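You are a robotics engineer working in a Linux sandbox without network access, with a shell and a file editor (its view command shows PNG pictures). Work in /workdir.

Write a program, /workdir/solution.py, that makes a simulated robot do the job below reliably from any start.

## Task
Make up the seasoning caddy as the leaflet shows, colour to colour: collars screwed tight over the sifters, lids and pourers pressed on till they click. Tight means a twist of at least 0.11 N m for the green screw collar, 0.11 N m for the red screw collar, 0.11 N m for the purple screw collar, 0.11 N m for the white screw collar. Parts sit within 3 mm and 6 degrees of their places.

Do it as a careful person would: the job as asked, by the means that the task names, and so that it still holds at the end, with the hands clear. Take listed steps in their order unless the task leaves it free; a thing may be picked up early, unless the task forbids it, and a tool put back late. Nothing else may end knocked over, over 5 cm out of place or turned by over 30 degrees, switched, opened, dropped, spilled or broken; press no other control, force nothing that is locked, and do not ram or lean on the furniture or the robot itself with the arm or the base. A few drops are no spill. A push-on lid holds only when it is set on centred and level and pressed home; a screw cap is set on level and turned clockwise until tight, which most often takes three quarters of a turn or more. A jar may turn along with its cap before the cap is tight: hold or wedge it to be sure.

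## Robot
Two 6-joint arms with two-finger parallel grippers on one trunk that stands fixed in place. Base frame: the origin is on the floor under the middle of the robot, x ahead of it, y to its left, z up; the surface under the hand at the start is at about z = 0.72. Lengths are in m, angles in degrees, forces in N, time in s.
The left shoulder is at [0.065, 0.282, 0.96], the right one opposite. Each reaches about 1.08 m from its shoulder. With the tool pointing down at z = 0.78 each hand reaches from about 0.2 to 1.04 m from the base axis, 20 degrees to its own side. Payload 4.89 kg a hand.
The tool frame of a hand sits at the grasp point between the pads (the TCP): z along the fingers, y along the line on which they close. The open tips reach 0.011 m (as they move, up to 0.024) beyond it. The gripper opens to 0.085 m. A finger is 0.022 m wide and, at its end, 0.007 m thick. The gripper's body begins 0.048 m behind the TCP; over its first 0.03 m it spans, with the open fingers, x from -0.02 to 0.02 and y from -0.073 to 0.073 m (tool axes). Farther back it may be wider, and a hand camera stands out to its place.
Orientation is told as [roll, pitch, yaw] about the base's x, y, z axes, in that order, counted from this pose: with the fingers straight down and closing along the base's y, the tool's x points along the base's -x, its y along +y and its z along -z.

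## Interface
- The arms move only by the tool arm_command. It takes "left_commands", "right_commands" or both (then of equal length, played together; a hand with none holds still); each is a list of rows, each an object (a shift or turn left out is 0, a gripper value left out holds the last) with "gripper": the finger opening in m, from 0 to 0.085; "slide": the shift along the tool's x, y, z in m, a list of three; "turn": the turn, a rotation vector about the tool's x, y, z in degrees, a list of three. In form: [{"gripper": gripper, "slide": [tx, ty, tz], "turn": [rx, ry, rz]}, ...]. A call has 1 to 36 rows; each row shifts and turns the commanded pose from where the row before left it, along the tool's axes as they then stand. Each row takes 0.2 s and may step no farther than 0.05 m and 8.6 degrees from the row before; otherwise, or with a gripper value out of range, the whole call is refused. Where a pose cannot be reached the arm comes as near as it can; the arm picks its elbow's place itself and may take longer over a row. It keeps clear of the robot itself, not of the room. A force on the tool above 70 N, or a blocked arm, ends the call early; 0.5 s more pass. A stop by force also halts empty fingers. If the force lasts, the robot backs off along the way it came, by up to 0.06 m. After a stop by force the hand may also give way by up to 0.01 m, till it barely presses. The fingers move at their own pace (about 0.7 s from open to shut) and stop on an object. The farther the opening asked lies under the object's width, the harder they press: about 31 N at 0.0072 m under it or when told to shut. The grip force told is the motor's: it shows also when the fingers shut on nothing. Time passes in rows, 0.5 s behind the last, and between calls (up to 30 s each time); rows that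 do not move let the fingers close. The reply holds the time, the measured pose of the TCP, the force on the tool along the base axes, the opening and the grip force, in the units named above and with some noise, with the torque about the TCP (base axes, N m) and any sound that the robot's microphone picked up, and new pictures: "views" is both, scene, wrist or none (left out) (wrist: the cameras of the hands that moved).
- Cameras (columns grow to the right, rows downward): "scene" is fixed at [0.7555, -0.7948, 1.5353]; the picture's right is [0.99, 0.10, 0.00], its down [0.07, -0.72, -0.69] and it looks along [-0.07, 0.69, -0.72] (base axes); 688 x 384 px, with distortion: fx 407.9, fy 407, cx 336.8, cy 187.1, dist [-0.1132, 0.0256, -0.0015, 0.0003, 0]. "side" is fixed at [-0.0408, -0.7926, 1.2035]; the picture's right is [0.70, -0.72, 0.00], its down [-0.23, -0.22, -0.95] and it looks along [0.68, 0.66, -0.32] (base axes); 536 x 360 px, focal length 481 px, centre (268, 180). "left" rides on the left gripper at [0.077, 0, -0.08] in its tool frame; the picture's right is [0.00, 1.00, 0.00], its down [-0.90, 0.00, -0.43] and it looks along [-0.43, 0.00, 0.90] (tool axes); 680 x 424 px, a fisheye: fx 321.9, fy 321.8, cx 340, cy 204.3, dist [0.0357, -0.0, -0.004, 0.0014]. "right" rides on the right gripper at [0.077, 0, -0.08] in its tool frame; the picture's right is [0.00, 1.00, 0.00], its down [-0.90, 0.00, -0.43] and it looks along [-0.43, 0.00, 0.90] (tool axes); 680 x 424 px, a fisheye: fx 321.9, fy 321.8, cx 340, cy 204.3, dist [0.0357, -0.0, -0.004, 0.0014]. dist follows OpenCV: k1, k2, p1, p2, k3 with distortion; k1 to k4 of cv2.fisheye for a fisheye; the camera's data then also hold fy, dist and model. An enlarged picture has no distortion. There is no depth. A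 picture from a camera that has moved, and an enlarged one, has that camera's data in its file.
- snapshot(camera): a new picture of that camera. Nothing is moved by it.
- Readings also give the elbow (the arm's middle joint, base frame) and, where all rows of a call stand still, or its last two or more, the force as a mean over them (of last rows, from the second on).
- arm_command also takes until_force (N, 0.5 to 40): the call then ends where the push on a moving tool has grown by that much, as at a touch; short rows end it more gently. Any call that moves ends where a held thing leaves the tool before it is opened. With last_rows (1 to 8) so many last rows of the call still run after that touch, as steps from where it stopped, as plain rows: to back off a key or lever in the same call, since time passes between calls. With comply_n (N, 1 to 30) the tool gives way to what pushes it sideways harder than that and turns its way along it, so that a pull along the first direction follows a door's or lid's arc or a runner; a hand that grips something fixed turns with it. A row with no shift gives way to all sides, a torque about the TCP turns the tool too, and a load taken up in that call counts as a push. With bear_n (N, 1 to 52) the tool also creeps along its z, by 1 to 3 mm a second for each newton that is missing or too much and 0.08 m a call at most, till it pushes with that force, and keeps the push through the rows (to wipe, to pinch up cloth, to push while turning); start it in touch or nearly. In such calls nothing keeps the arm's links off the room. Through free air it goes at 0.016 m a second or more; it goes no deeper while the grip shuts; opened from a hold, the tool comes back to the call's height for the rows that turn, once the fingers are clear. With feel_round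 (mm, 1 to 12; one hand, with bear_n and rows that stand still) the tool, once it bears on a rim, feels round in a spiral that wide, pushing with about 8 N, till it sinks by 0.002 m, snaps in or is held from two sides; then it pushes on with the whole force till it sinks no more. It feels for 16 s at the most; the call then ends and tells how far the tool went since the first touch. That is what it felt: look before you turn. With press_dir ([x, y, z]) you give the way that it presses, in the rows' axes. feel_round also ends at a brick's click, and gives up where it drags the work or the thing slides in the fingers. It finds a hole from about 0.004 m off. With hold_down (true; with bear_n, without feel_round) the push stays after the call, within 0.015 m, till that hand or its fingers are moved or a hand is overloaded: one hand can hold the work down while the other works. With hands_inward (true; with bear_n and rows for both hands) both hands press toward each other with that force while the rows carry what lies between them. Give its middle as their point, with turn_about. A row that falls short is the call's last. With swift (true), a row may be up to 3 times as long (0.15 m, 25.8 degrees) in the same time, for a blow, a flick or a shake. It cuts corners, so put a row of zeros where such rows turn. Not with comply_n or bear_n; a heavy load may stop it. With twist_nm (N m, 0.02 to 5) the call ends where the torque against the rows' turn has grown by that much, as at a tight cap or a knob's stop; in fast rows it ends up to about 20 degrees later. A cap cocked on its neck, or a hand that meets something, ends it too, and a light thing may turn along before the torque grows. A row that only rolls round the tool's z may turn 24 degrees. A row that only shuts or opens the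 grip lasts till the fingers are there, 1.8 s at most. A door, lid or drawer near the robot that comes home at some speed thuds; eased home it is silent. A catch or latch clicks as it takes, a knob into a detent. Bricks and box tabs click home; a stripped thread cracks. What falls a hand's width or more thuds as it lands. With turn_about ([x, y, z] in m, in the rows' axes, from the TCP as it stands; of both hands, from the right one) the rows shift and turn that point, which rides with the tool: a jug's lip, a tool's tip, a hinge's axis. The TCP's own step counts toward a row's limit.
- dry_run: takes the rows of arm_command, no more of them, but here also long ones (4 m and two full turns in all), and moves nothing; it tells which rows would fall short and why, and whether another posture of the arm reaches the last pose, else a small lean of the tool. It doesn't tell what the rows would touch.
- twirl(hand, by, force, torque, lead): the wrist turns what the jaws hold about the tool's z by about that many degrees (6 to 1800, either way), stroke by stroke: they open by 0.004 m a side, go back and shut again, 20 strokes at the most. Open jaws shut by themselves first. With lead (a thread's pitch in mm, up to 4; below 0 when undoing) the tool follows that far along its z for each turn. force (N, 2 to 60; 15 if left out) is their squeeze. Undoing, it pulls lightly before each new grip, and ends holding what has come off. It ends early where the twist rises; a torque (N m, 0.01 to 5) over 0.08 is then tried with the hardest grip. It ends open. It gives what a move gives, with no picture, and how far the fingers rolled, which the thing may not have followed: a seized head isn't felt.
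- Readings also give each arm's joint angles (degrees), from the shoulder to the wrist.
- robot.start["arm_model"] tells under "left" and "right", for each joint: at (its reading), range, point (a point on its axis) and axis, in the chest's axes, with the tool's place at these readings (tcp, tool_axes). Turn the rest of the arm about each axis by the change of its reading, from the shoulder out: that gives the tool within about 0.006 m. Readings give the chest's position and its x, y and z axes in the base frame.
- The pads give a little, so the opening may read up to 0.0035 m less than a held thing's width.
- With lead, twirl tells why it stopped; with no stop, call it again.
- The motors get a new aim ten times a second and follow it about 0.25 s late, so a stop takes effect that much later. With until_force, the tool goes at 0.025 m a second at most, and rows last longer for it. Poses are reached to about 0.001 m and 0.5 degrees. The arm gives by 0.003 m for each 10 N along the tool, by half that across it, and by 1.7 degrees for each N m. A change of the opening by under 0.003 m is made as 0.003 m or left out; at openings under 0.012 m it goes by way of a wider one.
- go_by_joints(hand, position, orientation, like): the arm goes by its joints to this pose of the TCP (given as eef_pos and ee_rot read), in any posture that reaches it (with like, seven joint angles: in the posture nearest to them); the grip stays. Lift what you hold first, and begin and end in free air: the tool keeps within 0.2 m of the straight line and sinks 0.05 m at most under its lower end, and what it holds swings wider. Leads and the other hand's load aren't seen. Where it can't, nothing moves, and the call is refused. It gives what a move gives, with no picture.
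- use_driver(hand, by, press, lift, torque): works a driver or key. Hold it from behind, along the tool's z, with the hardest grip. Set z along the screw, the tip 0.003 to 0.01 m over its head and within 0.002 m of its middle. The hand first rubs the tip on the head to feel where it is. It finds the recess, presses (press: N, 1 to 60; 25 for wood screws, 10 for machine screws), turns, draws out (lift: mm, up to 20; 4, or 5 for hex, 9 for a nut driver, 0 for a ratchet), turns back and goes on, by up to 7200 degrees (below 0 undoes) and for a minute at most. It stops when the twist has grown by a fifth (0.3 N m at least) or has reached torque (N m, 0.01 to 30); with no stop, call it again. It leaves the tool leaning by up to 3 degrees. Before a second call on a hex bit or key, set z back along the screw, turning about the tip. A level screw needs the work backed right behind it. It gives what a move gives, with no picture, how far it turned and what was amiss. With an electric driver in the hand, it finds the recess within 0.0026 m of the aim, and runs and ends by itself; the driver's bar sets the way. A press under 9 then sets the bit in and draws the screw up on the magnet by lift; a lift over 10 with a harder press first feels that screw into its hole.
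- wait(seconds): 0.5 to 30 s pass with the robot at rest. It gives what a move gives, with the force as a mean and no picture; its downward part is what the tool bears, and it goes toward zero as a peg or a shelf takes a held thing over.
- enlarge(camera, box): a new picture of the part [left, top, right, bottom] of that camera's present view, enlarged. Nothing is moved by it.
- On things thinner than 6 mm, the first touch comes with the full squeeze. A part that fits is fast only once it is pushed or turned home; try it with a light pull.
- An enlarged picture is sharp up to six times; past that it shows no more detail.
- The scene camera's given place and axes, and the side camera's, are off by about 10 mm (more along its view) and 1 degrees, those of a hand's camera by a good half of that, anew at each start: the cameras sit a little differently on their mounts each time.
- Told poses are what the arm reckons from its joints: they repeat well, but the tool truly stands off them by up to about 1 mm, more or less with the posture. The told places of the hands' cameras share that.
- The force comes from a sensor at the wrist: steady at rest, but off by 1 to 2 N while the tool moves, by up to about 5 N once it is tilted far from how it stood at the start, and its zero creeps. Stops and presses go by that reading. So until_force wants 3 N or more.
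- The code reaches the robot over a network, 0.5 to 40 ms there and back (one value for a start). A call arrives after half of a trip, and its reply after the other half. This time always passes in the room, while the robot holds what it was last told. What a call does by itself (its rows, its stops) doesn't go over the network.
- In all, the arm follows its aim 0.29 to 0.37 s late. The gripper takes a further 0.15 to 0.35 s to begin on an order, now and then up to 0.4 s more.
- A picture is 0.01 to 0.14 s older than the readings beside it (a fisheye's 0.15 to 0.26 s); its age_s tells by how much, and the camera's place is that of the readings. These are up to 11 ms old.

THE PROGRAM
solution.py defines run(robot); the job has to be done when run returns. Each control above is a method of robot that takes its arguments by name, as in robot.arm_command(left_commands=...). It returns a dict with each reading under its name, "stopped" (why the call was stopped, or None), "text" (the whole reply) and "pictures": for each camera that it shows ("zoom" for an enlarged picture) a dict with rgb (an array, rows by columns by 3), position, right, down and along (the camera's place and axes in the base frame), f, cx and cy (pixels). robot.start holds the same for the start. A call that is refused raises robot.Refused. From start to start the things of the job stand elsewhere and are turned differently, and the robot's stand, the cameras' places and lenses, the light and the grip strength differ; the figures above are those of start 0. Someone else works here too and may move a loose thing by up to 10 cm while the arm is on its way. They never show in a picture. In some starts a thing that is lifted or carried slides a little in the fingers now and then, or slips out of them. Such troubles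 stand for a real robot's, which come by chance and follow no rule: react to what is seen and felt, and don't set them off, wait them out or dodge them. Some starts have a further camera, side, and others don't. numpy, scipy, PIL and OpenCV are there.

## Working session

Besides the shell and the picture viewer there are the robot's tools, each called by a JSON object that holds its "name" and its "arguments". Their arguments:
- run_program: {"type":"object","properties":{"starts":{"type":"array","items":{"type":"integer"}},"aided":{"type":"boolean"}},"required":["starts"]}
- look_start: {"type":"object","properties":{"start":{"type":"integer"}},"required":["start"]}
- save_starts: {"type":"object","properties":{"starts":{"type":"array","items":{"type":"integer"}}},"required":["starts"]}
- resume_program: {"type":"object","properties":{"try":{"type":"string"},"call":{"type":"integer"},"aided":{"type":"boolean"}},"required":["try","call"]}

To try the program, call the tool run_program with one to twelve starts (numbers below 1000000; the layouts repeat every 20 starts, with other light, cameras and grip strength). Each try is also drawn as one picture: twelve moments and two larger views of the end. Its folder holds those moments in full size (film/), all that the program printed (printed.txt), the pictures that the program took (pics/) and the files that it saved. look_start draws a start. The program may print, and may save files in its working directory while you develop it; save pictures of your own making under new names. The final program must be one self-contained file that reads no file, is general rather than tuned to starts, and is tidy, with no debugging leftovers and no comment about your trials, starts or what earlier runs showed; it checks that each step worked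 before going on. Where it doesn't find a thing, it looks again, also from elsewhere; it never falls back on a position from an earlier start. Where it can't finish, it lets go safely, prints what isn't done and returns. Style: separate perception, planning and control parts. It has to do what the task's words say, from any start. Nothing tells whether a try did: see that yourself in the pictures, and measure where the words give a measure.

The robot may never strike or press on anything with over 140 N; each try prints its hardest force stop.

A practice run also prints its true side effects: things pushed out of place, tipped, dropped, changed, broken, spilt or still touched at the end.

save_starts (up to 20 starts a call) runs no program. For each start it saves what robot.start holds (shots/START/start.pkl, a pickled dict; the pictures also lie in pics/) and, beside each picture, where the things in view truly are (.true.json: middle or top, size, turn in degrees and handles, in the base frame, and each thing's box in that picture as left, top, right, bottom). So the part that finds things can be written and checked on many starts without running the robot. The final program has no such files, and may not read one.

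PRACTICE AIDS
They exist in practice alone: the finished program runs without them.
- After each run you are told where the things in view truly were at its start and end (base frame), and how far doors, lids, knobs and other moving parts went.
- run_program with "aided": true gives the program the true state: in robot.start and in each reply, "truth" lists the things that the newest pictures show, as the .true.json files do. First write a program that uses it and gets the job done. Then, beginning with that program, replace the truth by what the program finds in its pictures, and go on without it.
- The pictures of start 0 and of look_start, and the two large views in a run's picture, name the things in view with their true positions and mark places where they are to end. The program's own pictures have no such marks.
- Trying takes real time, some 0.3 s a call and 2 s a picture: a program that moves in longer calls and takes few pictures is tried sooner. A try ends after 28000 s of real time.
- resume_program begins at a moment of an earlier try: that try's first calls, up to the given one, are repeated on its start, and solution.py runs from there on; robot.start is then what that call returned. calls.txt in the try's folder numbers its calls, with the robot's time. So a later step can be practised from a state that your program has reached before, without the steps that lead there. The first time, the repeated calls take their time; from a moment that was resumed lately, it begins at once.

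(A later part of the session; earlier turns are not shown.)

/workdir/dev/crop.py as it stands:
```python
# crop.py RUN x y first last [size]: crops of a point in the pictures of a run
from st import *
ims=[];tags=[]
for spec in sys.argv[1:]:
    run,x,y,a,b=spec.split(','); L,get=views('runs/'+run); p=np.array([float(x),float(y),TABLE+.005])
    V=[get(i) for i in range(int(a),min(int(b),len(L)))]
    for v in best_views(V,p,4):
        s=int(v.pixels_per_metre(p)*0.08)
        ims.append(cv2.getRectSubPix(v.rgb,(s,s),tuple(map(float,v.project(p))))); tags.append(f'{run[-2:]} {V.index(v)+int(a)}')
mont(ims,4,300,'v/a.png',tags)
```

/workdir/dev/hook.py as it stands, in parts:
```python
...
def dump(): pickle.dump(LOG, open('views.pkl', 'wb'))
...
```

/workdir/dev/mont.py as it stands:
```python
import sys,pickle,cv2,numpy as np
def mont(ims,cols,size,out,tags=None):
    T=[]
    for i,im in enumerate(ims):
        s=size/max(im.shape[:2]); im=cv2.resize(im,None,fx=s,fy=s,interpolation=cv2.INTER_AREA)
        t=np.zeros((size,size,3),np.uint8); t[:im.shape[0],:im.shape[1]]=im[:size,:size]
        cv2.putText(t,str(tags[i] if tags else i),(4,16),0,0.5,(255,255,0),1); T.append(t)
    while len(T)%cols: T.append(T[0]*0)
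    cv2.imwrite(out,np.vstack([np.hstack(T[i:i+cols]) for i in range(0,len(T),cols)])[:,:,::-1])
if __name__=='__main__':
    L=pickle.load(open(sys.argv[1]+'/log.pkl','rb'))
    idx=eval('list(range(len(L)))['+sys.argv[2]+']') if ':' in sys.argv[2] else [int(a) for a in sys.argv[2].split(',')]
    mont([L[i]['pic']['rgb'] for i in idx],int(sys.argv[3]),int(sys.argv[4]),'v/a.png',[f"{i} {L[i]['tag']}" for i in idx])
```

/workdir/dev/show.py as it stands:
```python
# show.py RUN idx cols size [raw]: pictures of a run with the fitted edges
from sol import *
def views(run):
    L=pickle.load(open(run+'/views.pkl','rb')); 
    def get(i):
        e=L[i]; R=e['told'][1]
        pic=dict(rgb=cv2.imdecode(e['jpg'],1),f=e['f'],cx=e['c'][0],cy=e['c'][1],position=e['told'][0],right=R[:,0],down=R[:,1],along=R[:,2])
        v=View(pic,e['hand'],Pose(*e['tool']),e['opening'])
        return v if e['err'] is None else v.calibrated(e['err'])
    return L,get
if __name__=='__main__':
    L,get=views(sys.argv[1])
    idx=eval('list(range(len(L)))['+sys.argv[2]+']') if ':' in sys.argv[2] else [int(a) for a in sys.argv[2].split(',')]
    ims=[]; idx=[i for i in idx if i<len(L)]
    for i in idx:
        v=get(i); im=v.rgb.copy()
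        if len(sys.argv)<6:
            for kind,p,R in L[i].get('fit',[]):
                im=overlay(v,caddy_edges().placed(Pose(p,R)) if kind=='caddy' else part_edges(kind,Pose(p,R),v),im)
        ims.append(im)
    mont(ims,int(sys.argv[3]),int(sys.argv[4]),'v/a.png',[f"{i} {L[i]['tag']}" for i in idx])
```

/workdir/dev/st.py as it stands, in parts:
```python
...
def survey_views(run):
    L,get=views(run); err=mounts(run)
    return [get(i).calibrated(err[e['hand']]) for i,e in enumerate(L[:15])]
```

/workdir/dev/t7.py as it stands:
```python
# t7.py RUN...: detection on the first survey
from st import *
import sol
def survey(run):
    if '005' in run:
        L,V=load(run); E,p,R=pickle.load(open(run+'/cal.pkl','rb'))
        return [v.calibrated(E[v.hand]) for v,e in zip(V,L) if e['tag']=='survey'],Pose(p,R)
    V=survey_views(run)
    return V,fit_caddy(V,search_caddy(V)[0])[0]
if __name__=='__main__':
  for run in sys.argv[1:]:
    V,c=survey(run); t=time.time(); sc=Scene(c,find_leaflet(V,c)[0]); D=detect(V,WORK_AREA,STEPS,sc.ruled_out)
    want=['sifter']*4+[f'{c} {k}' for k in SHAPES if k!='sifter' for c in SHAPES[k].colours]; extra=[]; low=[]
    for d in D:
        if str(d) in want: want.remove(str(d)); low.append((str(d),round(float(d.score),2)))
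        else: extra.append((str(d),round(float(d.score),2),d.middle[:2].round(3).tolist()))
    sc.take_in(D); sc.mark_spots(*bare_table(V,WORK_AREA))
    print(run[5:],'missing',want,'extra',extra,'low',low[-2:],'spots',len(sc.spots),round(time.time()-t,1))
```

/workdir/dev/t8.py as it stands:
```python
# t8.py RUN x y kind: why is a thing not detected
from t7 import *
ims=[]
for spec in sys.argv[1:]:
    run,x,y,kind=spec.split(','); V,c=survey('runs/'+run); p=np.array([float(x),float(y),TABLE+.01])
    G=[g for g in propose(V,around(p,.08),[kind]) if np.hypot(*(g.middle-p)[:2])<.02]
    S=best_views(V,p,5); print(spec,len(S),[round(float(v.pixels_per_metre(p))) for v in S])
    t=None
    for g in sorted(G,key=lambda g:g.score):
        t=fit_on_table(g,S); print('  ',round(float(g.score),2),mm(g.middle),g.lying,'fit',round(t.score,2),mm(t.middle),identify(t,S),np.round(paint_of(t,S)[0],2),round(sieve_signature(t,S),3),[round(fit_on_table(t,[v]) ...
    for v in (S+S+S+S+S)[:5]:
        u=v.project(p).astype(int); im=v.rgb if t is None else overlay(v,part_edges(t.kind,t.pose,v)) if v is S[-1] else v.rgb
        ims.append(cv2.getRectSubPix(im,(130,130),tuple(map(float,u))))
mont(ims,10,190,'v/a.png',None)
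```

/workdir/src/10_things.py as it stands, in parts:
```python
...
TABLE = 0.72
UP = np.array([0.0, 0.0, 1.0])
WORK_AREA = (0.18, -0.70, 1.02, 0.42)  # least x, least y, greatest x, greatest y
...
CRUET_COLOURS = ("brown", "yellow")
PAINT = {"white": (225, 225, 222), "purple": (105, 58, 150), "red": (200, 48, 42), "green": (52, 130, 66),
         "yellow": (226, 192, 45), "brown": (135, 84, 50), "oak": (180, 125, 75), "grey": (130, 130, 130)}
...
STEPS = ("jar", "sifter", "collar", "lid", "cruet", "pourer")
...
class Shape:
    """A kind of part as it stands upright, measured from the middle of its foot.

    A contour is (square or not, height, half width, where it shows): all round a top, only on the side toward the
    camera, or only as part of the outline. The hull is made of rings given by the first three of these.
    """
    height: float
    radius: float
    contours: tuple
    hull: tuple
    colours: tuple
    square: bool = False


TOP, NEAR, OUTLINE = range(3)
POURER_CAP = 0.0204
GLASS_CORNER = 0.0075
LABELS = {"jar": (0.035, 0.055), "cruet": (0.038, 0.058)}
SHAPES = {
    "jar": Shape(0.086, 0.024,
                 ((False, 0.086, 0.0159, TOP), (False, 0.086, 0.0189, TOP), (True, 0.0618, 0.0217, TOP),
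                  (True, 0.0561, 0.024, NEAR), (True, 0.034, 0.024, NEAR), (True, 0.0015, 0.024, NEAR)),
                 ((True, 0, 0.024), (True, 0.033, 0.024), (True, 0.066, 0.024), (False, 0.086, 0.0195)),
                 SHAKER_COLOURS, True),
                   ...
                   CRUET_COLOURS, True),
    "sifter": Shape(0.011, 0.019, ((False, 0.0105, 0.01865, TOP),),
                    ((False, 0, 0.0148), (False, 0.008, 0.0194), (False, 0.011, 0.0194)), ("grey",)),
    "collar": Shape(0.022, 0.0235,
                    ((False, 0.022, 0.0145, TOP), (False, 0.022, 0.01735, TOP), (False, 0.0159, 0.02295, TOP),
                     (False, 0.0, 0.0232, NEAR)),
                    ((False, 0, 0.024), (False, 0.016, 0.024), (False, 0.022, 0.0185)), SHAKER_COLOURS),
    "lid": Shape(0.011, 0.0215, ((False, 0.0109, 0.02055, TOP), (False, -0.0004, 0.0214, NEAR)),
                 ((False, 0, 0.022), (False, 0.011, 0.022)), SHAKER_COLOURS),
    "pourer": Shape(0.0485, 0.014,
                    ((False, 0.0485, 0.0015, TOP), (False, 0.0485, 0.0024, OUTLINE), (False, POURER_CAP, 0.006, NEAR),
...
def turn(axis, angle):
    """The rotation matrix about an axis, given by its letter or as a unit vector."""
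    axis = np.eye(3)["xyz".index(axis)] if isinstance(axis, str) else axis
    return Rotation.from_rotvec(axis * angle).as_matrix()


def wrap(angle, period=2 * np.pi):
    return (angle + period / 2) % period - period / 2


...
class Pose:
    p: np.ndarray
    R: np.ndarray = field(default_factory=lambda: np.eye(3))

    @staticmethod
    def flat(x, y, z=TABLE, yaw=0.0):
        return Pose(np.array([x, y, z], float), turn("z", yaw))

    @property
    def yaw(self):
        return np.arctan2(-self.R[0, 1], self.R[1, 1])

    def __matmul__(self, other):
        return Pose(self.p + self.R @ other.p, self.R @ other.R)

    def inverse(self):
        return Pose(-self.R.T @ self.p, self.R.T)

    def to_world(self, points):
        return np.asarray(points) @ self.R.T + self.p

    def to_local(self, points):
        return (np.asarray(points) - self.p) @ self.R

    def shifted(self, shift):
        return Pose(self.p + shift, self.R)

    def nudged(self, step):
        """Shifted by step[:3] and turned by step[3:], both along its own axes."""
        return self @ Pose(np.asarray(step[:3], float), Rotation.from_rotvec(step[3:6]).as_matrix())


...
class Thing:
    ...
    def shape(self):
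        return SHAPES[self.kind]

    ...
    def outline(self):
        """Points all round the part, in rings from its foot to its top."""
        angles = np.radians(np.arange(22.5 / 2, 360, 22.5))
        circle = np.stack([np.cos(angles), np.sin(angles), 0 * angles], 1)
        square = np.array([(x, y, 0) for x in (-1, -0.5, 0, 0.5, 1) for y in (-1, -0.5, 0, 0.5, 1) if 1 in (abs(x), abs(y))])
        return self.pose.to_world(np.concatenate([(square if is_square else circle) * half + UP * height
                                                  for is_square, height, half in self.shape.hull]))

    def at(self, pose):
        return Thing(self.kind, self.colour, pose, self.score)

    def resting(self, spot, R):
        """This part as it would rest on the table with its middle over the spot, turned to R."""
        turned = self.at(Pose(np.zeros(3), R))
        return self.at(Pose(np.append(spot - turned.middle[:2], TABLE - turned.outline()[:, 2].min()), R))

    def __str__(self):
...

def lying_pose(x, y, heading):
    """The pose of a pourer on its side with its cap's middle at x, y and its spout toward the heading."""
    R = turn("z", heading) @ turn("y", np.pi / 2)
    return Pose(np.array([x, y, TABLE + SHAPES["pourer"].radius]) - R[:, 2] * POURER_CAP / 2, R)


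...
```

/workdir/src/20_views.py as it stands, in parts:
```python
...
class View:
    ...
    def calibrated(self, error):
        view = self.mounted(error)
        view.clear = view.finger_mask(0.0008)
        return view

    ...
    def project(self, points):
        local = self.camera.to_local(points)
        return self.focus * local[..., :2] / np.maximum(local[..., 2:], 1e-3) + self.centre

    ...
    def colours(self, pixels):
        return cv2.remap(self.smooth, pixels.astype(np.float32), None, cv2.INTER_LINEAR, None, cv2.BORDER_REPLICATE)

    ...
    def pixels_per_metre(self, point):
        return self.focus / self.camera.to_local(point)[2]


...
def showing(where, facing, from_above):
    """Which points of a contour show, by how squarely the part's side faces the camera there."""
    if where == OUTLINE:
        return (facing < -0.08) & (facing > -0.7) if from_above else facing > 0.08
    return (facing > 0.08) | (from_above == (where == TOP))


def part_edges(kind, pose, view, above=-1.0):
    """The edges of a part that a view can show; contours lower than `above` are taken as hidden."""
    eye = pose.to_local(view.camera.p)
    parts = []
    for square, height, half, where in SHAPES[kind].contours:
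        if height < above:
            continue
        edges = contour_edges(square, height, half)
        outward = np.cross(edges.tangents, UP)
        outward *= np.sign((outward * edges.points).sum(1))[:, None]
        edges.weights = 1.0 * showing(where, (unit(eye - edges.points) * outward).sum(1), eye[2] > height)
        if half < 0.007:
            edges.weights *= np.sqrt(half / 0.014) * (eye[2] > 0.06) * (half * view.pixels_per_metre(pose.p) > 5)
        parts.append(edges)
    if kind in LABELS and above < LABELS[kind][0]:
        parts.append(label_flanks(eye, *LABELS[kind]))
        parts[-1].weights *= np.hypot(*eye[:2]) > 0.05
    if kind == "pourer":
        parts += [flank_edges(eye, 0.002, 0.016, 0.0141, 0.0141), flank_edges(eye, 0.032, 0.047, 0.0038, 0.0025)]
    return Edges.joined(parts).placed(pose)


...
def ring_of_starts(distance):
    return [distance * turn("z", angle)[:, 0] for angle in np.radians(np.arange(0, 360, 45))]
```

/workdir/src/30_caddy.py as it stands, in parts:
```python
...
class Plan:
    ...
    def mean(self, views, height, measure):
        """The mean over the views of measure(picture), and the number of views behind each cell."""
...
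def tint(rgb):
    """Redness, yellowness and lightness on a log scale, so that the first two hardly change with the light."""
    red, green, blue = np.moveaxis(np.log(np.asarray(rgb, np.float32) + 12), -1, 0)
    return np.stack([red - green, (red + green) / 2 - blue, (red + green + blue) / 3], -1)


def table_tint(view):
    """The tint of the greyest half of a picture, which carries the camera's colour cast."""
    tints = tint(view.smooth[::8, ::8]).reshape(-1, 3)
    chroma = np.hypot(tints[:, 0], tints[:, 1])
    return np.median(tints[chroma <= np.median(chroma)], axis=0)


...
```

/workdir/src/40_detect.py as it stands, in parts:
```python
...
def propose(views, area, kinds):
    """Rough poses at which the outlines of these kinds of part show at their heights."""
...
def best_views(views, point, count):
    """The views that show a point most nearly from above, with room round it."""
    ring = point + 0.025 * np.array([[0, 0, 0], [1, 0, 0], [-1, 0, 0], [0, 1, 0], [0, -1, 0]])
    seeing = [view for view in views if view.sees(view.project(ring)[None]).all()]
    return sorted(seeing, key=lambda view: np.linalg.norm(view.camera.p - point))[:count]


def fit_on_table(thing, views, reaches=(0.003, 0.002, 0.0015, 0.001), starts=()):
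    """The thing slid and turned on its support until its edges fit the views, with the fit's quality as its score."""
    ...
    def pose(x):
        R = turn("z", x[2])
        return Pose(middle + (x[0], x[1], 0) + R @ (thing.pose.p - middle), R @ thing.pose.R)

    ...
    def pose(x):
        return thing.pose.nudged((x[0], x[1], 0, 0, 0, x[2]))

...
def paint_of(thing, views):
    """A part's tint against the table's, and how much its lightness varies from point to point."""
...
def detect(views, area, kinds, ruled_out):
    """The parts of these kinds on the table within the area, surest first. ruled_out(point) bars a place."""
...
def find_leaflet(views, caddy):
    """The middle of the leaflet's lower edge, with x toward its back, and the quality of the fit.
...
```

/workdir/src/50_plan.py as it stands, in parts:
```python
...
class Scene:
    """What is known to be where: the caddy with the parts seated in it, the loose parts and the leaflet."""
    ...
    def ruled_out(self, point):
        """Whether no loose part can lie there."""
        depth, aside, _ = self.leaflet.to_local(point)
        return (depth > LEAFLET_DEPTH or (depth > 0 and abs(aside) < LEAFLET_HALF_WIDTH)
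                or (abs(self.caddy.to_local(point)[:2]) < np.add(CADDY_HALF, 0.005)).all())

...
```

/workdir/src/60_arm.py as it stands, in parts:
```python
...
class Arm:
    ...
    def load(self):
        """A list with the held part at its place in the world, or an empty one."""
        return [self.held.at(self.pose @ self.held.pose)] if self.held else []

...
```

View /workdir/v/a.png

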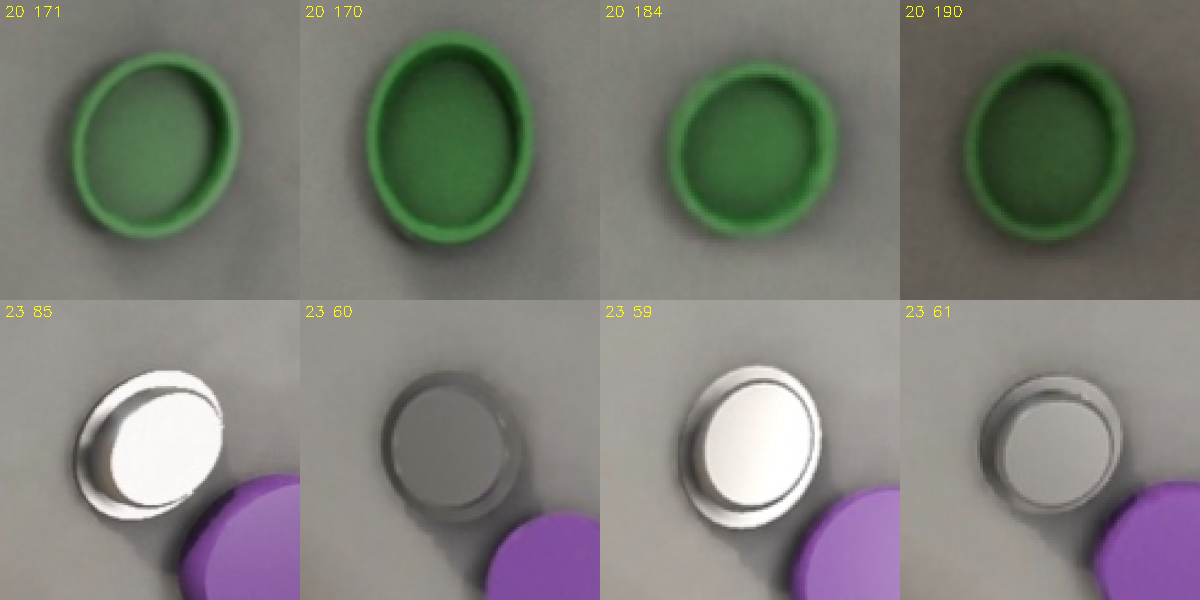

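```bash
cd /workdir; export PYTHONPATH=$PYTHONPATH:dev
cat dev/sol.py; grep -h "^leaflet" runs/023_start26/trace.txt runs/023_start31/trace.txt; python3 dev/t8.py 023_start26,0.934,0.295,sifter 023_start31,0.53,-0.29,jar 023_start31,0.529,0.147,lid 2>&1 | tail -15
```

```text
import glob,pickle,time,sys
exec(''.join(open(f).read() for f in sorted(glob.glob('/workdir/src/*.py'))))
from mont import mont
def rpy(r,p,y): return Rotation.from_euler('xyz',[r,p,y],degrees=True).as_matrix()@np.diag([-1.,1,-1])
def load(run):
    L=pickle.load(open(run+'/log.pkl','rb'))
    return L,[View(e['pic'],e['hand'],Pose(np.array(e['state'][e['hand']+'_eef_pos']),rpy(*e['state'][e['hand']+'_ee_rot'])),e['state'][e['hand']+'_gripper_width']) for e in L]
def overlay(v,edges,im=None,col=(0,255,255)):
    im=v.rgb.copy() if im is None else im
    u=v.project(edges.points); ok=(edges.weights>0)&v.sees(u[None])[0]
    for a in u[ok]: cv2.circle(im,tuple(np.round(a*16).astype(int)),22,col,-1,cv2.LINE_AA,4)
    return im
leaflet [827.1, -50.2, 720.0] 0.2 q 0.63
leaflet [721.4, -100.9, 720.0] 0.8 q 0.69
023_start26,0.934,0.295,sifter 2 [915, 918]
   0.54 [932.0, 294.0, 725.5] False fit 0.93 [932.4, 294.2, 725.5] None [ 0.03  0.04 -0.07] 0.029 [np.float64(0.95), np.float64(0.91)]
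023_start31,0.53,-0.29,jar 5 [1149, 1405, 1155, 972, 1143]
   0.41 [529.0, -289.0, 763.0] False fit 0.58 [529.4, -289.5, 763.0] None [-0.29  0.28 -0.29] 0.014 [np.float64(0.64), np.float64(0.84), np.float64(0.74), np.float64(0.57), np.float64(0.66)]
023_start31,0.529,0.147,lid 5 [1180, 1182, 991, 993, 1142]
   0.6 [529.0, 147.0, 725.5] False fit 0.76 [528.6, 146.9, 725.5] None [-0.6   0.3  -0.28] 0.002 [np.float64(0.7), np.float64(0.83), np.float64(0.76), np.float64(0.84), np.float64(0.8)]
```

View /workdir/v/a.png

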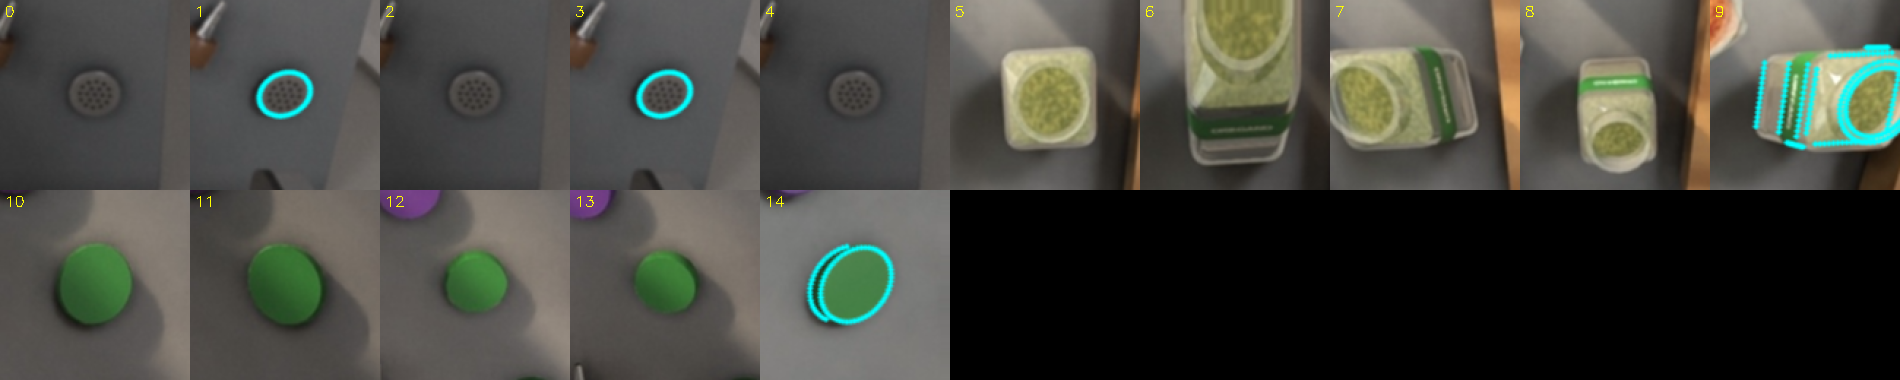

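```bash
cd /workdir; export PYTHONPATH=$PYTHONPATH:dev; ls -d runs/*/ | tr '\n' ' '; cat > dev/hyp.py <<'EOF'
# hyp.py RUN...: caches all fitted hypotheses of the first survey (poses only) with the detections as labels
from t7 import *
for run in sys.argv[1:]:
    V,c=survey(run); lf=find_leaflet(V,c)[0]; sc=Scene(c,lf); D=detect(V,WORK_AREA,STEPS,sc.ruled_out); H=[]
    for g in propose(V,WORK_AREA,STEPS):
        S=best_views(V,g.middle,5)
        if not S or sc.ruled_out(g.middle): continue
        t=fit_on_table(g,S)
        if t.score<.55: t=max(t,fit_on_table(g,S,starts=ring_of_starts(0.004)),key=lambda t:t.score) if t.score>.3 else t
        if t.score<.3: continue
        q=np.median([fit_on_table(t,[v],(0.002,0.0015,0.001)).score for v in S[:3]])
        H.append((t.kind,t.pose.p,t.pose.R,float(g.score),t.score,q))
    pickle.dump(dict(H=H,D=[(d.kind,d.colour,d.pose.p,d.pose.R,d.score) for d in D],c=(c.p,c.R),lf=(lf.p,lf.R)),open(run+'/hyp.pkl','wb'))
    print(run,len(H),len(D),flush=True)
EOF
(python3 dev/hyp.py runs/023_start2? runs/005_start[0-4] > /tmp/h1 2>&1 &  python3 dev/hyp.py runs/023_start3? runs/022_start* runs/005_start[5-9] > /tmp/h2 2>&1; wait); cat /tmp/h1 /tmp/h2 | tr '\n' ';'
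```

```text
runs/002_start1/ runs/003_start1/ runs/004_start1/ runs/005_start0/ runs/005_start1/ runs/005_start2/ runs/005_start3/ runs/005_start4/ runs/005_start5/ runs/005_start6/ runs/005_start7/ runs/005_start8/ runs/005_start9/ runs/006_start0/ runs/007_start0/ runs/008_start0/ runs/009_start0/ runs/010_start0/ runs/011_start0/ runs/012_start0/ runs/013_start0/ runs/014_start2/ runs/015_start2/ runs/016_start0/ runs/017_start0/ runs/018_start0/ runs/019_start0/ runs/020_start0/ runs/021_start0/ runs/021_start13/ runs/021_start16/ runs/021_start2/ runs/022_start0/ runs/022_start11/ runs/022_start13/ runs/022_start16/ runs/022_start2/ runs/022_start5/ runs/022_start7/ runs/022_start9/ runs/023_start20/ runs/023_start21/ runs/023_start22/ runs/023_start23/ runs/023_start24/ runs/023_start25/ runs/023_start26/ runs/023_start27/ runs/023_start28/ runs/023_start29/ runs/023_start30/ runs/023_start31/ 
Still running in the background as job /tmp/bash_jobs.1000/cd147e0e0929 (pid 5678).
```

```bash
cd /workdir; grep -n -B4 -A6 "meet the other" runs/023_start31/trace.txt | cut -c1-420 | head -30; cat /tmp/h1 /tmp/h2 | tr '\n' ';'
```

```text
17- pic 34 top white jar [556.2, -188.2, 730.0] d [-0.0, 0.2] 0.0 q 0.86
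18-# 175.4 fill jar purple
19-# 181.5 take left purple jar ([288.0, -276.3, 781.5], -140, 'lean', 0)
20- pic 35 table purple jar [288.2, -277.6, 720.0] d [0.1, -1.3] 0.2 q 0.94
21:    193.2 arm_command {} [288.4, -276.7, 852.4] F [-0.3, -0.2, -0.1] T [0.03, -0.05, 0.0] w 0.0564 ['left hand out of reach, approached as far as the arm can: row 1 (row 1: the arm would meet the other arm; short by 0.011 m and 0.0 degrees)']
22:    194.0 arm_command {} [288.6, -276.7, 852.6] F [-0.4, -0.2, 0.1] T [0.03, -0.06, -0.01] w 0.0564 ['left hand out of reach, approached as far as the arm can: row 1 (row 1: the arm would meet the other arm; short by 0.011 m and 0.0 degrees)']
23-# 194.0 recover the left arm fell short by 12 mm
24-# 204.6 take right purple jar ([291.2, -275.0, 783.1], 40, 'lean', 15)
25- pic 36 table purple jar [288.5, -276.2, 720.0] d [0.4, 1.4] 0.1 q 0.85
26- pic 37 table purple jar [288.3, -276.4, 720.0] d [-0.2, -0.2] -0.0 q 0.85
27- pic 38 hand purple jar [-12.3, 0.1, 62.8] d [0.1, 0.1, 0.0] [0.0, 0.0, 0.3] q 0.83 w 0.048
28-# 219.4 put_down right 
runs/023_start20 46 20;runs/023_start21 48 20;runs/023_start22 41 20;runs/023_start23 54 20;runs/023_start24 46 20;runs/023_start25 56 20;runs/023_start26 54 19;runs/023_start27 40 20;runs/023_start28 54 20;runs/023_start29 61 20;runs/005_start0 50 20;runs/005_start1 54 20;runs/005_start2 56 20;runs/005_start3 57 20;runs/005_start4 56 20;runs/023_start30 51 20;runs/023_start31 47 18;runs/022_start0 47 20;runs/022_start11 47 20;runs/022_start13 48 20;runs/022_start16 48 20;runs/022_start2 43 20;runs/022_start5 61 20;runs/022_start7 42 20;runs/022_start9 56 20;runs/005_start5 66 20;runs/005_start6 59 20;runs/005_start7 41 16;runs/005_start8 78 20;runs/005_start9 62 20;
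```

```bash
cd /workdir; export PYTHONPATH=$PYTHONPATH:dev; cat > dev/feat.py <<'EOF'
# feat.py: per-hypothesis raw samples, cached
from t7 import *
out=[]
for f in sorted(glob.glob('runs/*/hyp.pkl')):
    run=f[:-8]; C=pickle.load(open(f,'rb'))
    if '005' in run:
        L,V=load(run); E,p,R=pickle.load(open(run+'/cal.pkl','rb')); V=[v.calibrated(E[v.hand]) for v,e in zip(V,L) if e['tag']=='survey']
    else: V=survey_views(run)
    D=[Thing(k,c,Pose(p,R),s) for k,c,p,R,s in C['D']]
    for k,p,R,g,fit,q in C['H']:
        t=Thing(k,'',Pose(p,R),fit); S=best_views(V,t.middle,5)
        if not S: continue
        near=[d for d in D if np.hypot(*(d.middle-t.middle)[:2])<.025]
        lab=near[0] if near else None
        true=bool(lab and lab.kind==k and np.hypot(*(lab.middle-t.middle)[:2])<.003)
        e=dict(run=run[5:],kind=k,p=t.middle,g=g,fit=fit,q=q,true=true,lab=str(lab) if lab else '-',colour=lab.colour if lab else '',paint=paint_of(t,S),ppm=[v.pixels_per_metre(t.middle) for v in S])
        if k in('sifter','lid','collar'):
            a=np.linspace(0,2*np.pi,72,endpoint=False); r=np.arange(0,0.0261,0.0005)
            P=t.pose.to_world(np.stack([r[:,None]*np.cos(a),r[:,None]*np.sin(a),0*a+0*r[:,None]+t.shape.height],-1))
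            e['polar']=np.array([tint(v.colours(v.project(P)))-table_tint(v) for v in S],np.float16)
        out.append(e)
pickle.dump(out,open('dev/feat.pkl','wb')); print(len(out))
EOF
python3 dev/feat.py; cat > dev/f1.py <<'EOF'
from st import *
F=pickle.load(open('dev/feat.pkl','rb'))
for k in SHAPES:
    for c in SHAPES[k].colours:
        P=np.array([e['paint'][0] for e in F if e['true'] and e['kind']==k and e['colour']==c]); ch=np.hypot(P[:,0],P[:,1]); h=np.degrees(np.arctan2(P[:,1],P[:,0]))
        ref=np.degrees(np.arctan2(*tint(PAINT[c])[1::-1]))
        print(k,c,len(P),'chroma',np.percentile(ch,[0,5,50,95,100]).round(2),'hue-ref',np.percentile(wrap(h-ref,360),[0,5,50,95,100]).round(0),round(ref),'L',np.percentile(P[:,2],[0,50,100]).round(2))
for k in SHAPES:
    T=[e for e in F if e['true'] and e['kind']==k]; N=[e for e in F if e['kind']==k and e['lab']=='-' and e['q']>.42 and e['g']+e['q']>.68]
    print(k,'true g+q',np.percentile([e['g']+e['q'] for e in T],[0,2,10,50]).round(2),'q',np.percentile([e['q'] for e in T],[0,2,10,50]).round(2),'free negatives',len(N),sorted([round(float(e['g']+e['q']),2) for e in N])[-8:])
EOF
python3 dev/f1.py
```

```text
1569
jar white 30 chroma [0.03 0.04 0.07 0.09 0.09] hue-ref [-35. -33. -28. -18.  39.] 90 L [0.08 0.23 0.38]
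jar purple 29 chroma [0.2  0.21 0.28 0.37 0.4 ] hue-ref [-5. -4.  2. 10. 13.] -49 L [-0.51 -0.26 -0.04]
jar red 30 chroma [0.47 0.51 0.66 0.75 0.9 ] hue-ref [-1. -1.  1.  2.  4.] 30 L [-0.55 -0.33 -0.1 ]
jar green 29 chroma [0.23 0.24 0.3  0.36 0.43] hue-ref [-27. -26. -19. -15. -12.] 166 L [-0.55 -0.43 -0.2 ]
cruet brown 30 chroma [0.19 0.2  0.25 0.3  0.33] hue-ref [-8. -8. -6. -4. -3.] 57 L [-0.54 -0.35 -0.05]
cruet yellow 30 chroma [0.33 0.63 0.9  1.08 1.16] hue-ref [-5. -5. -3.  1.  5.] 83 L [-0.31 -0.18  0.03]
sifter grey 118 chroma [0.   0.01 0.04 0.06 0.07] hue-ref [-117.   29.   56.   66.   97.] 0 L [-0.19  0.01  0.33]
collar white 29 chroma [0.01 0.03 0.04 0.06 0.06] hue-ref [-41. -39. -31. -25. -23.] 90 L [0.27 0.4  0.54]
collar purple 30 chroma [0.43 0.44 0.51 0.56 0.57] hue-ref [-6. -5. -3.  1.  2.] -49 L [-0.49 -0.35 -0.15]
collar red 30 chroma [0.83 0.99 1.09 1.21 1.22] hue-ref [-3. -3. -2. -1. -1.] 30 L [-0.57 -0.48 -0.2 ]
collar green 30 chroma [0.4  0.44 0.52 0.57 0.58] hue-ref [-11. -11. -10.  -7.  -6.] 166 L [-0.54 -0.42 -0.06]
lid white 29 chroma [0.01 0.02 0.04 0.06 0.06] hue-ref [-173.  -92.  -31.  -21.  130.] 90 L [0.33 0.57 0.64]
lid purple 30 chroma [0.52 0.54 0.58 0.62 0.64] hue-ref [-5. -3. -1.  1.  6.] -49 L [-0.23 -0.17 -0.01]
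lid red 30 chroma [1.16 1.2  1.28 1.43 1.46] hue-ref [-2. -2. -1.  0.  1.] 30 L [-0.53 -0.43 -0.27]
lid green 28 chroma [0.55 0.58 0.64 0.69 0.71] hue-ref [-12. -12. -10.  -8.  -7.] 166 L [-0.46 -0.35 -0.23]
pourer brown 35 chroma [0.11 0.16 0.48 0.55 0.61] hue-ref [-9. -7. -4. -2. -0.] 57 L [-0.81 -0.47 -0.3 ]
pourer yellow 34 chroma [0.51 0.69 1.15 1.25 1.27] hue-ref [-5. -4. -2.  2.  8.] 83 L [-0.59 -0.03  0.2 ]
jar true g+q [1.   1.05 1.12 1.24] q [0.58 0.59 0.63 0.71] free negatives 2 [1.05, 1.24]
cruet true g+q [0.88 0.89 0.98 1.14] q [0.58 0.59 0.64 0.73] free negatives 0 []
sifter true g+q [1.12 1.29 1.47 1.61] q [0.69 0.79 0.94 0.99] free negatives 110 [1.26, 1.26, 1.26, 1.26, 1.27, 1.28, 1.28, 1.45]
collar true g+q [0.78 0.93 1.07 1.21] q [0.43 0.49 0.59 0.72] free negatives 0 []
lid true g+q [1.15 1.19 1.25 1.4 ] q [0.56 0.58 0.64 0.8 ] free negatives 1 [1.36]
pourer true g+q [0.51 0.52 0.67 0.99] q [0.25 0.27 0.38 0.65] free negatives 12 [0.72, 0.72, 0.76, 0.78, 0.78, 0.79, 0.8, 0.81]
```

```bash
cd /workdir; export PYTHONPATH=$PYTHONPATH:dev; cat > dev/f2.py <<'EOF'
from st import *
F=pickle.load(open('dev/feat.pkl','rb'))
def sig(e):
    L=e['polar'][:,:,:,2].astype(float); A=abs(np.fft.rfft(L[:,23],axis=1))/36
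    return A[:,12].max(), np.median(A[:,12]/(0.003+np.sqrt((A[:,[7,8,9,15,16,17]]**2).mean(1)))), np.max(A[:,12]/(0.003+np.sqrt((A[:,[7,8,9,15,16,17]]**2).mean(1))))
T=[e for e in F if e['true'] and e['kind']=='sifter']
N=[e for e in F if e['kind']=='sifter' and e['lab']!='sifter' and e['q']>.42 and np.hypot(*e['paint'][0][:2])<.17]
for i in range(3):
    print('true',np.sort([sig(e)[i] for e in T])[:8].round(3),'neg',np.sort([sig(e)[i] for e in N])[-8:].round(3))
print([(e['run'],e['lab'],e['p'][:2].round(3).tolist(),np.round(sig(e),3).tolist(),round(e['g']+e['q'],2)) for e in sorted(N,key=lambda e:-sig(e)[1])[:6]])
# radial profiles
def prof(e): return np.median(np.median(e['polar'][:3].astype(float),axis=2),axis=0)
def rough(e):
    P=prof(e); return np.linalg.norm(P[2:36]-np.median(P[2:36],axis=0),axis=1).max()
T=[e for e in F if e['true'] and e['kind']=='lid']; N=[e for e in F if e['kind']=='lid' and 'lid' not in e['lab'] and e['q']>.35]
print('lid rough true',np.sort([rough(e) for e in T])[-6:].round(2),'neg',[(e['lab'],round(rough(e),2),round(e['g']+e['q'],2)) for e in sorted(N,key=rough)[:12]],len(N))
print('lid spread true',np.sort([e['paint'][1] for e in T])[-6:].round(2))
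def hole(e):
    P=prof(e); return np.linalg.norm(np.median(P[0:10],axis=0)-e['paint'][0])
T=[e for e in F if e['true'] and e['kind']=='collar']; N=[e for e in F if e['kind']=='collar' and 'collar' not in e['lab'] and e['q']>.35]
print('collar hole true',np.sort([hole(e) for e in T])[:6].round(2),'neg',[(e['lab'],round(hole(e),2),round(e['g']+e['q'],2)) for e in sorted(N,key=lambda e:-e['g']-e['q'])[:12]],len(N))
for k in ('collar','pourer','cruet','jar','lid','sifter'):
    best={}
    for e in F:
        if e['true'] and e['kind']==k:
            key=(e['run'],tuple(np.round(e['p'][:2]/0.02)),e['colour']) if k=='sifter' else (e['run'],e['colour'])
            if key not in best or e['g']+e['q']>best[key]['g']+best[key]['q']: best[key]=e
    print(k,[(e['run'],e['colour'],round(e['g'],2),round(e['q'],2)) for e in sorted(best.values(),key=lambda e:e['q'])[:5]],'g',np.sort([e['g'] for e in best.values()])[:5].round(2))
print([(e['run'],e['p'][:2].round(3).tolist(),e['paint'][0].round(2).tolist(),round(e['g'],2),round(e['q'],2)) for e in F if e['kind']=='pourer' and e['lab']=='-' and e['q']>.42 and e['g']+e['q']>.68])
EOF
python3 dev/f2.py | sed 's/np.float64//g'
```

```text
true [0.056 0.059 0.064 0.066 0.066 0.072 0.078 0.078] neg [0.015 0.017 0.019 0.02  0.023 0.028 0.028 0.04 ]
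true [0.933 4.577 5.284 5.868 6.245 7.464 7.798 8.067] neg [0.365 0.373 0.447 0.517 0.525 0.554 0.567 6.306]
true [ 8.991 11.547 11.771 11.802 12.134 13.113 13.572 13.574] neg [0.775 0.802 0.819 0.918 0.934 1.077 1.08  7.05 ]
[('023_start26', '-', [0.932, 0.294], [0.028, 6.306, 7.05], (1.45)), ('005_start7', '-', [0.473, -0.589], [0.014, 0.567, 1.077], (0.88)), ('005_start3', 'white collar', [0.635, 0.094], [0.04, 0.554, 0.802], (0.96)), ('023_start29', 'white collar', [0.304, 0.027], [0.007, 0.525, 0.918], (0.96)), ('023_start23', 'white collar', [0.631, 0.089], [0.017, 0.517, 0.819], (0.93)), ('023_start27', 'white collar', [0.602, -0.025], [0.019, 0.447, 0.494], (0.95))]
lid rough true [0.05 0.05 0.06 0.08 0.08 0.09] neg [('-', (0.01), (1.36)), ('-', (0.03), (0.62)), ('-', (0.05), (0.63)), ('-', (0.05), (0.57)), ('sifter', (0.07), (1.1)), ('sifter', (0.08), (0.98)), ('sifter', (0.08), (0.96)), ('sifter', (0.08), (0.69)), ('sifter', (0.08), (0.95)), ('sifter', (0.08), (0.97)), ('sifter', (0.08), (1.02)), ('sifter', (0.08), (1.02))] 241
lid spread true [0.09 0.1  0.1  0.1  0.12 0.12]
collar hole true [0.33 0.51 0.53 0.55 0.55 0.56] neg [('sifter', (0.05), (0.71)), ('sifter', (0.11), (0.71)), ('sifter', (0.06), (0.7)), ('sifter', (0.08), (0.68)), ('sifter', (0.04), (0.67)), ('sifter', (0.04), (0.66)), ('sifter', (0.05), (0.66)), ('sifter', (0.08), (0.66)), ('sifter', (0.07), (0.65)), ('sifter', (0.07), (0.65)), ('-', (0.93), (0.65)), ('sifter', (0.02), (0.64))] 27
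collar [('005_start7', 'red', 0.35, (0.43)), ('005_start7', 'purple', 0.4, (0.46)), ('005_start1', 'white', 0.44, (0.49)), ('023_start29', 'red', 0.54, (0.5)), ('022_start13', 'purple', 0.42, (0.52))] g [0.32 0.35 0.37 0.37 0.38]
pourer [('005_start9', 'brown', 0.28, (0.44)), ('005_start5', 'yellow', 0.35, (0.51)), ('005_start8', 'brown', 0.33, (0.51)), ('005_start0', 'brown', 0.29, (0.53)), ('022_start7', 'yellow', 0.36, (0.6))] g [0.27 0.28 0.28 0.28 0.28]
cruet [('005_start1', 'brown', 0.29, (0.58)), ('023_start22', 'brown', 0.35, (0.59)), ('023_start20', 'brown', 0.29, (0.6)), ('023_start20', 'yellow', 0.37, (0.61)), ('022_start16', 'brown', 0.35, (0.63))] g [0.27 0.29 0.29 0.3  0.31]
jar [('023_start20', 'green', 0.47, (0.58)), ('023_start31', 'white', 0.48, (0.58)), ('005_start9', 'green', 0.46, (0.59)), ('005_start2', 'green', 0.49, (0.6)), ('023_start21', 'white', 0.54, (0.6))] g [0.36 0.37 0.43 0.44 0.44]
lid [('005_start0', 'white', 0.61, (0.56)), ('023_start25', 'white', 0.62, (0.56)), ('023_start29', 'white', 0.63, (0.58)), ('022_start9', 'white', 0.64, (0.58)), ('022_start13', 'white', 0.6, (0.61))] g [0.37 0.47 0.49 0.5  0.53]
sifter [('023_start23', 'grey', 0.62, (0.69)), ('005_start7', 'grey', 0.37, (0.75)), ('005_start3', 'grey', 0.47, (0.78)), ('023_start23', 'grey', 0.47, (0.81)), ('022_start11', 'grey', 0.53, (0.82))] g [0.37 0.41 0.47 0.47 0.47]
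[('005_start5', [0.813, -0.655], [0.20000000298023224, 0.3499999940395355, 0.10000000149011612], 0.32, (0.46)), ('005_start5', [0.706, -0.683], [0.2199999988079071, 0.41999998688697815, -0.05999999865889549], 0.24, (0.46)), ('005_start6', [0.766, -0.653], [0.25999999046325684, 0.47999998927116394, -0.09000000357627869], 0.27, (0.51)), ('005_start6', [0.77, -0.683], [0.25999999046325684, 0.44999998807907104, -0.2199999988079071], 0.25, (0.43)), ('005_start8', [0.502, -0.683], [0.27000001072883606, 0.5199999809265137, -0.07999999821186066], 0.31, (0.5)), ('005_start8', [0.608, -0.682], [0.23999999463558197, 0.5299999713897705, 0.14000000059604645], 0.29, (0.43)), ('005_start8', [0.706, -0.681], [0.33000001311302185, 0.6100000143051147, -0.28999999165534973], 0.26, (0.55)), ('005_start8', [0.657, -0.68], [0.27000001072883606, 0.5199999809265137, -0.1599999964237213], 0.24, (0.51)), ('022_start5', [0.708, -0.682], [0.2199999988079071, 0.4099999964237213, -0.029999999329447746], 0.28, (0.42)), ('023_start26', [0.927, 0.295], [0.009999999776482582, 0.009999999776482582, -0.2199999988079071], 0.28, (0.44)), ('023_start26', [0.664, -0.685], [0.23000000417232513, 0.4399999976158142, -0.05999999865889549], 0.33, (0.46)), ('023_start28', [0.502, -0.682], [0.28999999165534973, 0.5099999904632568, -0.1899999976158142], 0.28, (0.44))]
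```

```bash
cd /workdir; cp -r src old/src_b; python3 - <<'EOF'
import re
def sub(path, a, b, n=1):
    s=open(path).read()
    assert s.count(a)>=1, (path, a)
    if n==1: assert s.count(a)==1, (path, a, s.count(a))
    open(path,'w').write(s.replace(a,b))
f='src/10_things.py'
sub(f,'"green": (52, 130, 66)','"green": (60, 130, 54)')
sub(f,'''    A contour is (square or not, height, half width, where it shows): all round a top, only on the side toward the
    camera, or only as part of the outline. The hull is made of rings given by the first three of these.
''','''    A contour is (square or not, height, half width, where it shows). TOP and FOOT edges show on the side toward the
    camera, and all round from above or from below; UPPER and UNDER ones only from above or from below; an OUTLINE
    only against the background. The hull is made of rings given by the first three of these.
''')
sub(f,'TOP, NEAR, OUTLINE = range(3)','TOP, FOOT, UPPER, UNDER, OUTLINE = range(5)\nUPRIGHT, LYING, OVERTURNED = range(3)')
sub(f,'NEAR','FOOT',0)
sub(f,'''    "sifter": Shape(0.011, 0.019, ((False, 0.0105, 0.01865, TOP),),
''','''    "sifter": Shape(0.011, 0.019,
                    ((False, 0.0105, 0.01865, TOP), (False, 0.008, 0.01865, UNDER), (False, 0.0, SIFTER_PLUG, UNDER)),
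''')
sub(f,'''                    ((False, 0.022, 0.0145, TOP), (False, 0.022, 0.01735, TOP), (False, 0.0159, 0.02295, TOP),
                     (False, 0.0, 0.0232, FOOT)),
''','''                    ((False, 0.022, 0.0145, UPPER), (False, 0.022, 0.01735, UPPER), (False, 0.0159, 0.02295, TOP),
                     (False, 0.0, 0.0232, FOOT), (False, 0.0, 0.0205, UNDER)),
''')
sub(f,'''    "lid": Shape(0.011, 0.0215, ((False, 0.0109, 0.02055, TOP), (False, -0.0004, 0.0214, FOOT)),
''','''    "lid": Shape(0.011, 0.0215,
                 ((False, 0.0109, 0.02055, TOP), (False, -0.0004, 0.0214, FOOT), (False, 0.0, 0.0185, UNDER)),
''')
sub(f,'POURER_CAP = 0.0204\n','POURER_CAP = 0.0204\nSIFTER_PLUG = 0.0143\n')
sub(f,'''    @property
    def lying(self):
        return self.pose.R[2, 2] < 0.5

    @property
    def middle(self):
        return self.pose.to_world(UP * (POURER_CAP if self.kind == "pourer" else self.shape.height) / 2)
''','''    @property
    def attitude(self):
        return round(np.arccos(np.clip(self.pose.R[2, 2], -1, 1)) / (np.pi / 2))

    @property
    def heading(self):
        """The way in which the top of a lying part points."""
        return np.arctan2(self.pose.R[1, 2], self.pose.R[0, 2])

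    @property
    def length(self):
        """From its foot to its top, not counting a spout."""
        return POURER_CAP if self.kind == "pourer" else self.shape.height

    @property
    def middle(self):
        return self.pose.to_world(UP * self.length / 2)
''')
sub(f,'''        return self.at(Pose(np.append(spot - turned.middle[:2], TABLE - turned.outline()[:, 2].min()), R))
''','''        reach = (self.length / 2, self.shape.radius, self.length / 2)[turned.attitude]
        return self.at(Pose(np.append(spot, TABLE + reach) - turned.middle, R))

    def settled(self):
        """The rotation nearest to its own in which the part can rest."""
        axis = self.pose.R[:, 2]
        level = (UP, turn("z", self.heading)[:, 0], -UP)[self.attitude]
        return Rotation.from_rotvec(np.cross(axis, level) / np.sinc(np.arccos(min(axis @ level, 1)) / np.pi)).as_matrix() @ self.pose.R
''')
sub(f,'''def lying_pose(x, y, heading):
    """The pose of a pourer on its side with its cap's middle at x, y and its spout toward the heading."""
    R = turn("z", heading) @ turn("y", np.pi / 2)
    return Pose(np.array([x, y, TABLE + SHAPES["pourer"].radius]) - R[:, 2] * POURER_CAP / 2, R)
''','''def on_table(kind, attitude, spot, yaw, score):
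    """A part of no colour as yet, resting with its middle over the spot."""
    return Thing(kind, "", None, score).resting(spot, turn("z", yaw) @ turn("y", attitude * np.pi / 2))
''')
f='src/20_views.py'
sub(f,'''    return (facing > 0.08) | (from_above == (where == TOP))
''','''    return ((facing > 0.08) & (where in (TOP, FOOT))) | (from_above == (where in (TOP, UPPER)))
''')
sub(f,'''        parts.append(edges)
    if kind in LABELS''','''        parts.append(edges)
    if kind in LABELS''')
EOF
grep -n "lying\|lying_pose" src/*.py | grep -v '"""' | cut -c1-150
```

```text
src/40_detect.py:65:        proposals += [Thing("pourer", "", lying_pose(*plan.place(*cell), headings[cell]), score[cell])
src/40_detect.py:85:    spreads = (0.005, 0.005, 0.1 * (thing.shape.square or thing.lying))
src/50_plan.py:149:            if thing.lying:
src/50_plan.py:248:def lying_grasps(thing, attitudes):
src/50_plan.py:262:    Each is a list of grasps and the attitude to put it down in. A lying pourer is taken aslant, so that a quarter
src/50_plan.py:265:    if not thing.lying:
src/50_plan.py:267:    return [(lying_grasps(thing, STANDING_UP), np.eye(3))] + [
src/50_plan.py:268:        (lying_grasps(thing, list(itertools.product((0, 180), leans))), thing.pose.R)
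src/75_handle.py:44:        return not thing.lying or roomiest(scene, worker.chain, lying_grasps(thing, STANDING_UP), open_hand(thing), [])
src/75_handle.py:79:        grasps = [] if thing.lying else upright_grasps(thing, 0)
src/90_job.py:17:    put_down(cell, arm, lying_pose(0, 0, heading).R if part.lying else turn("z", part.pose.yaw))
```

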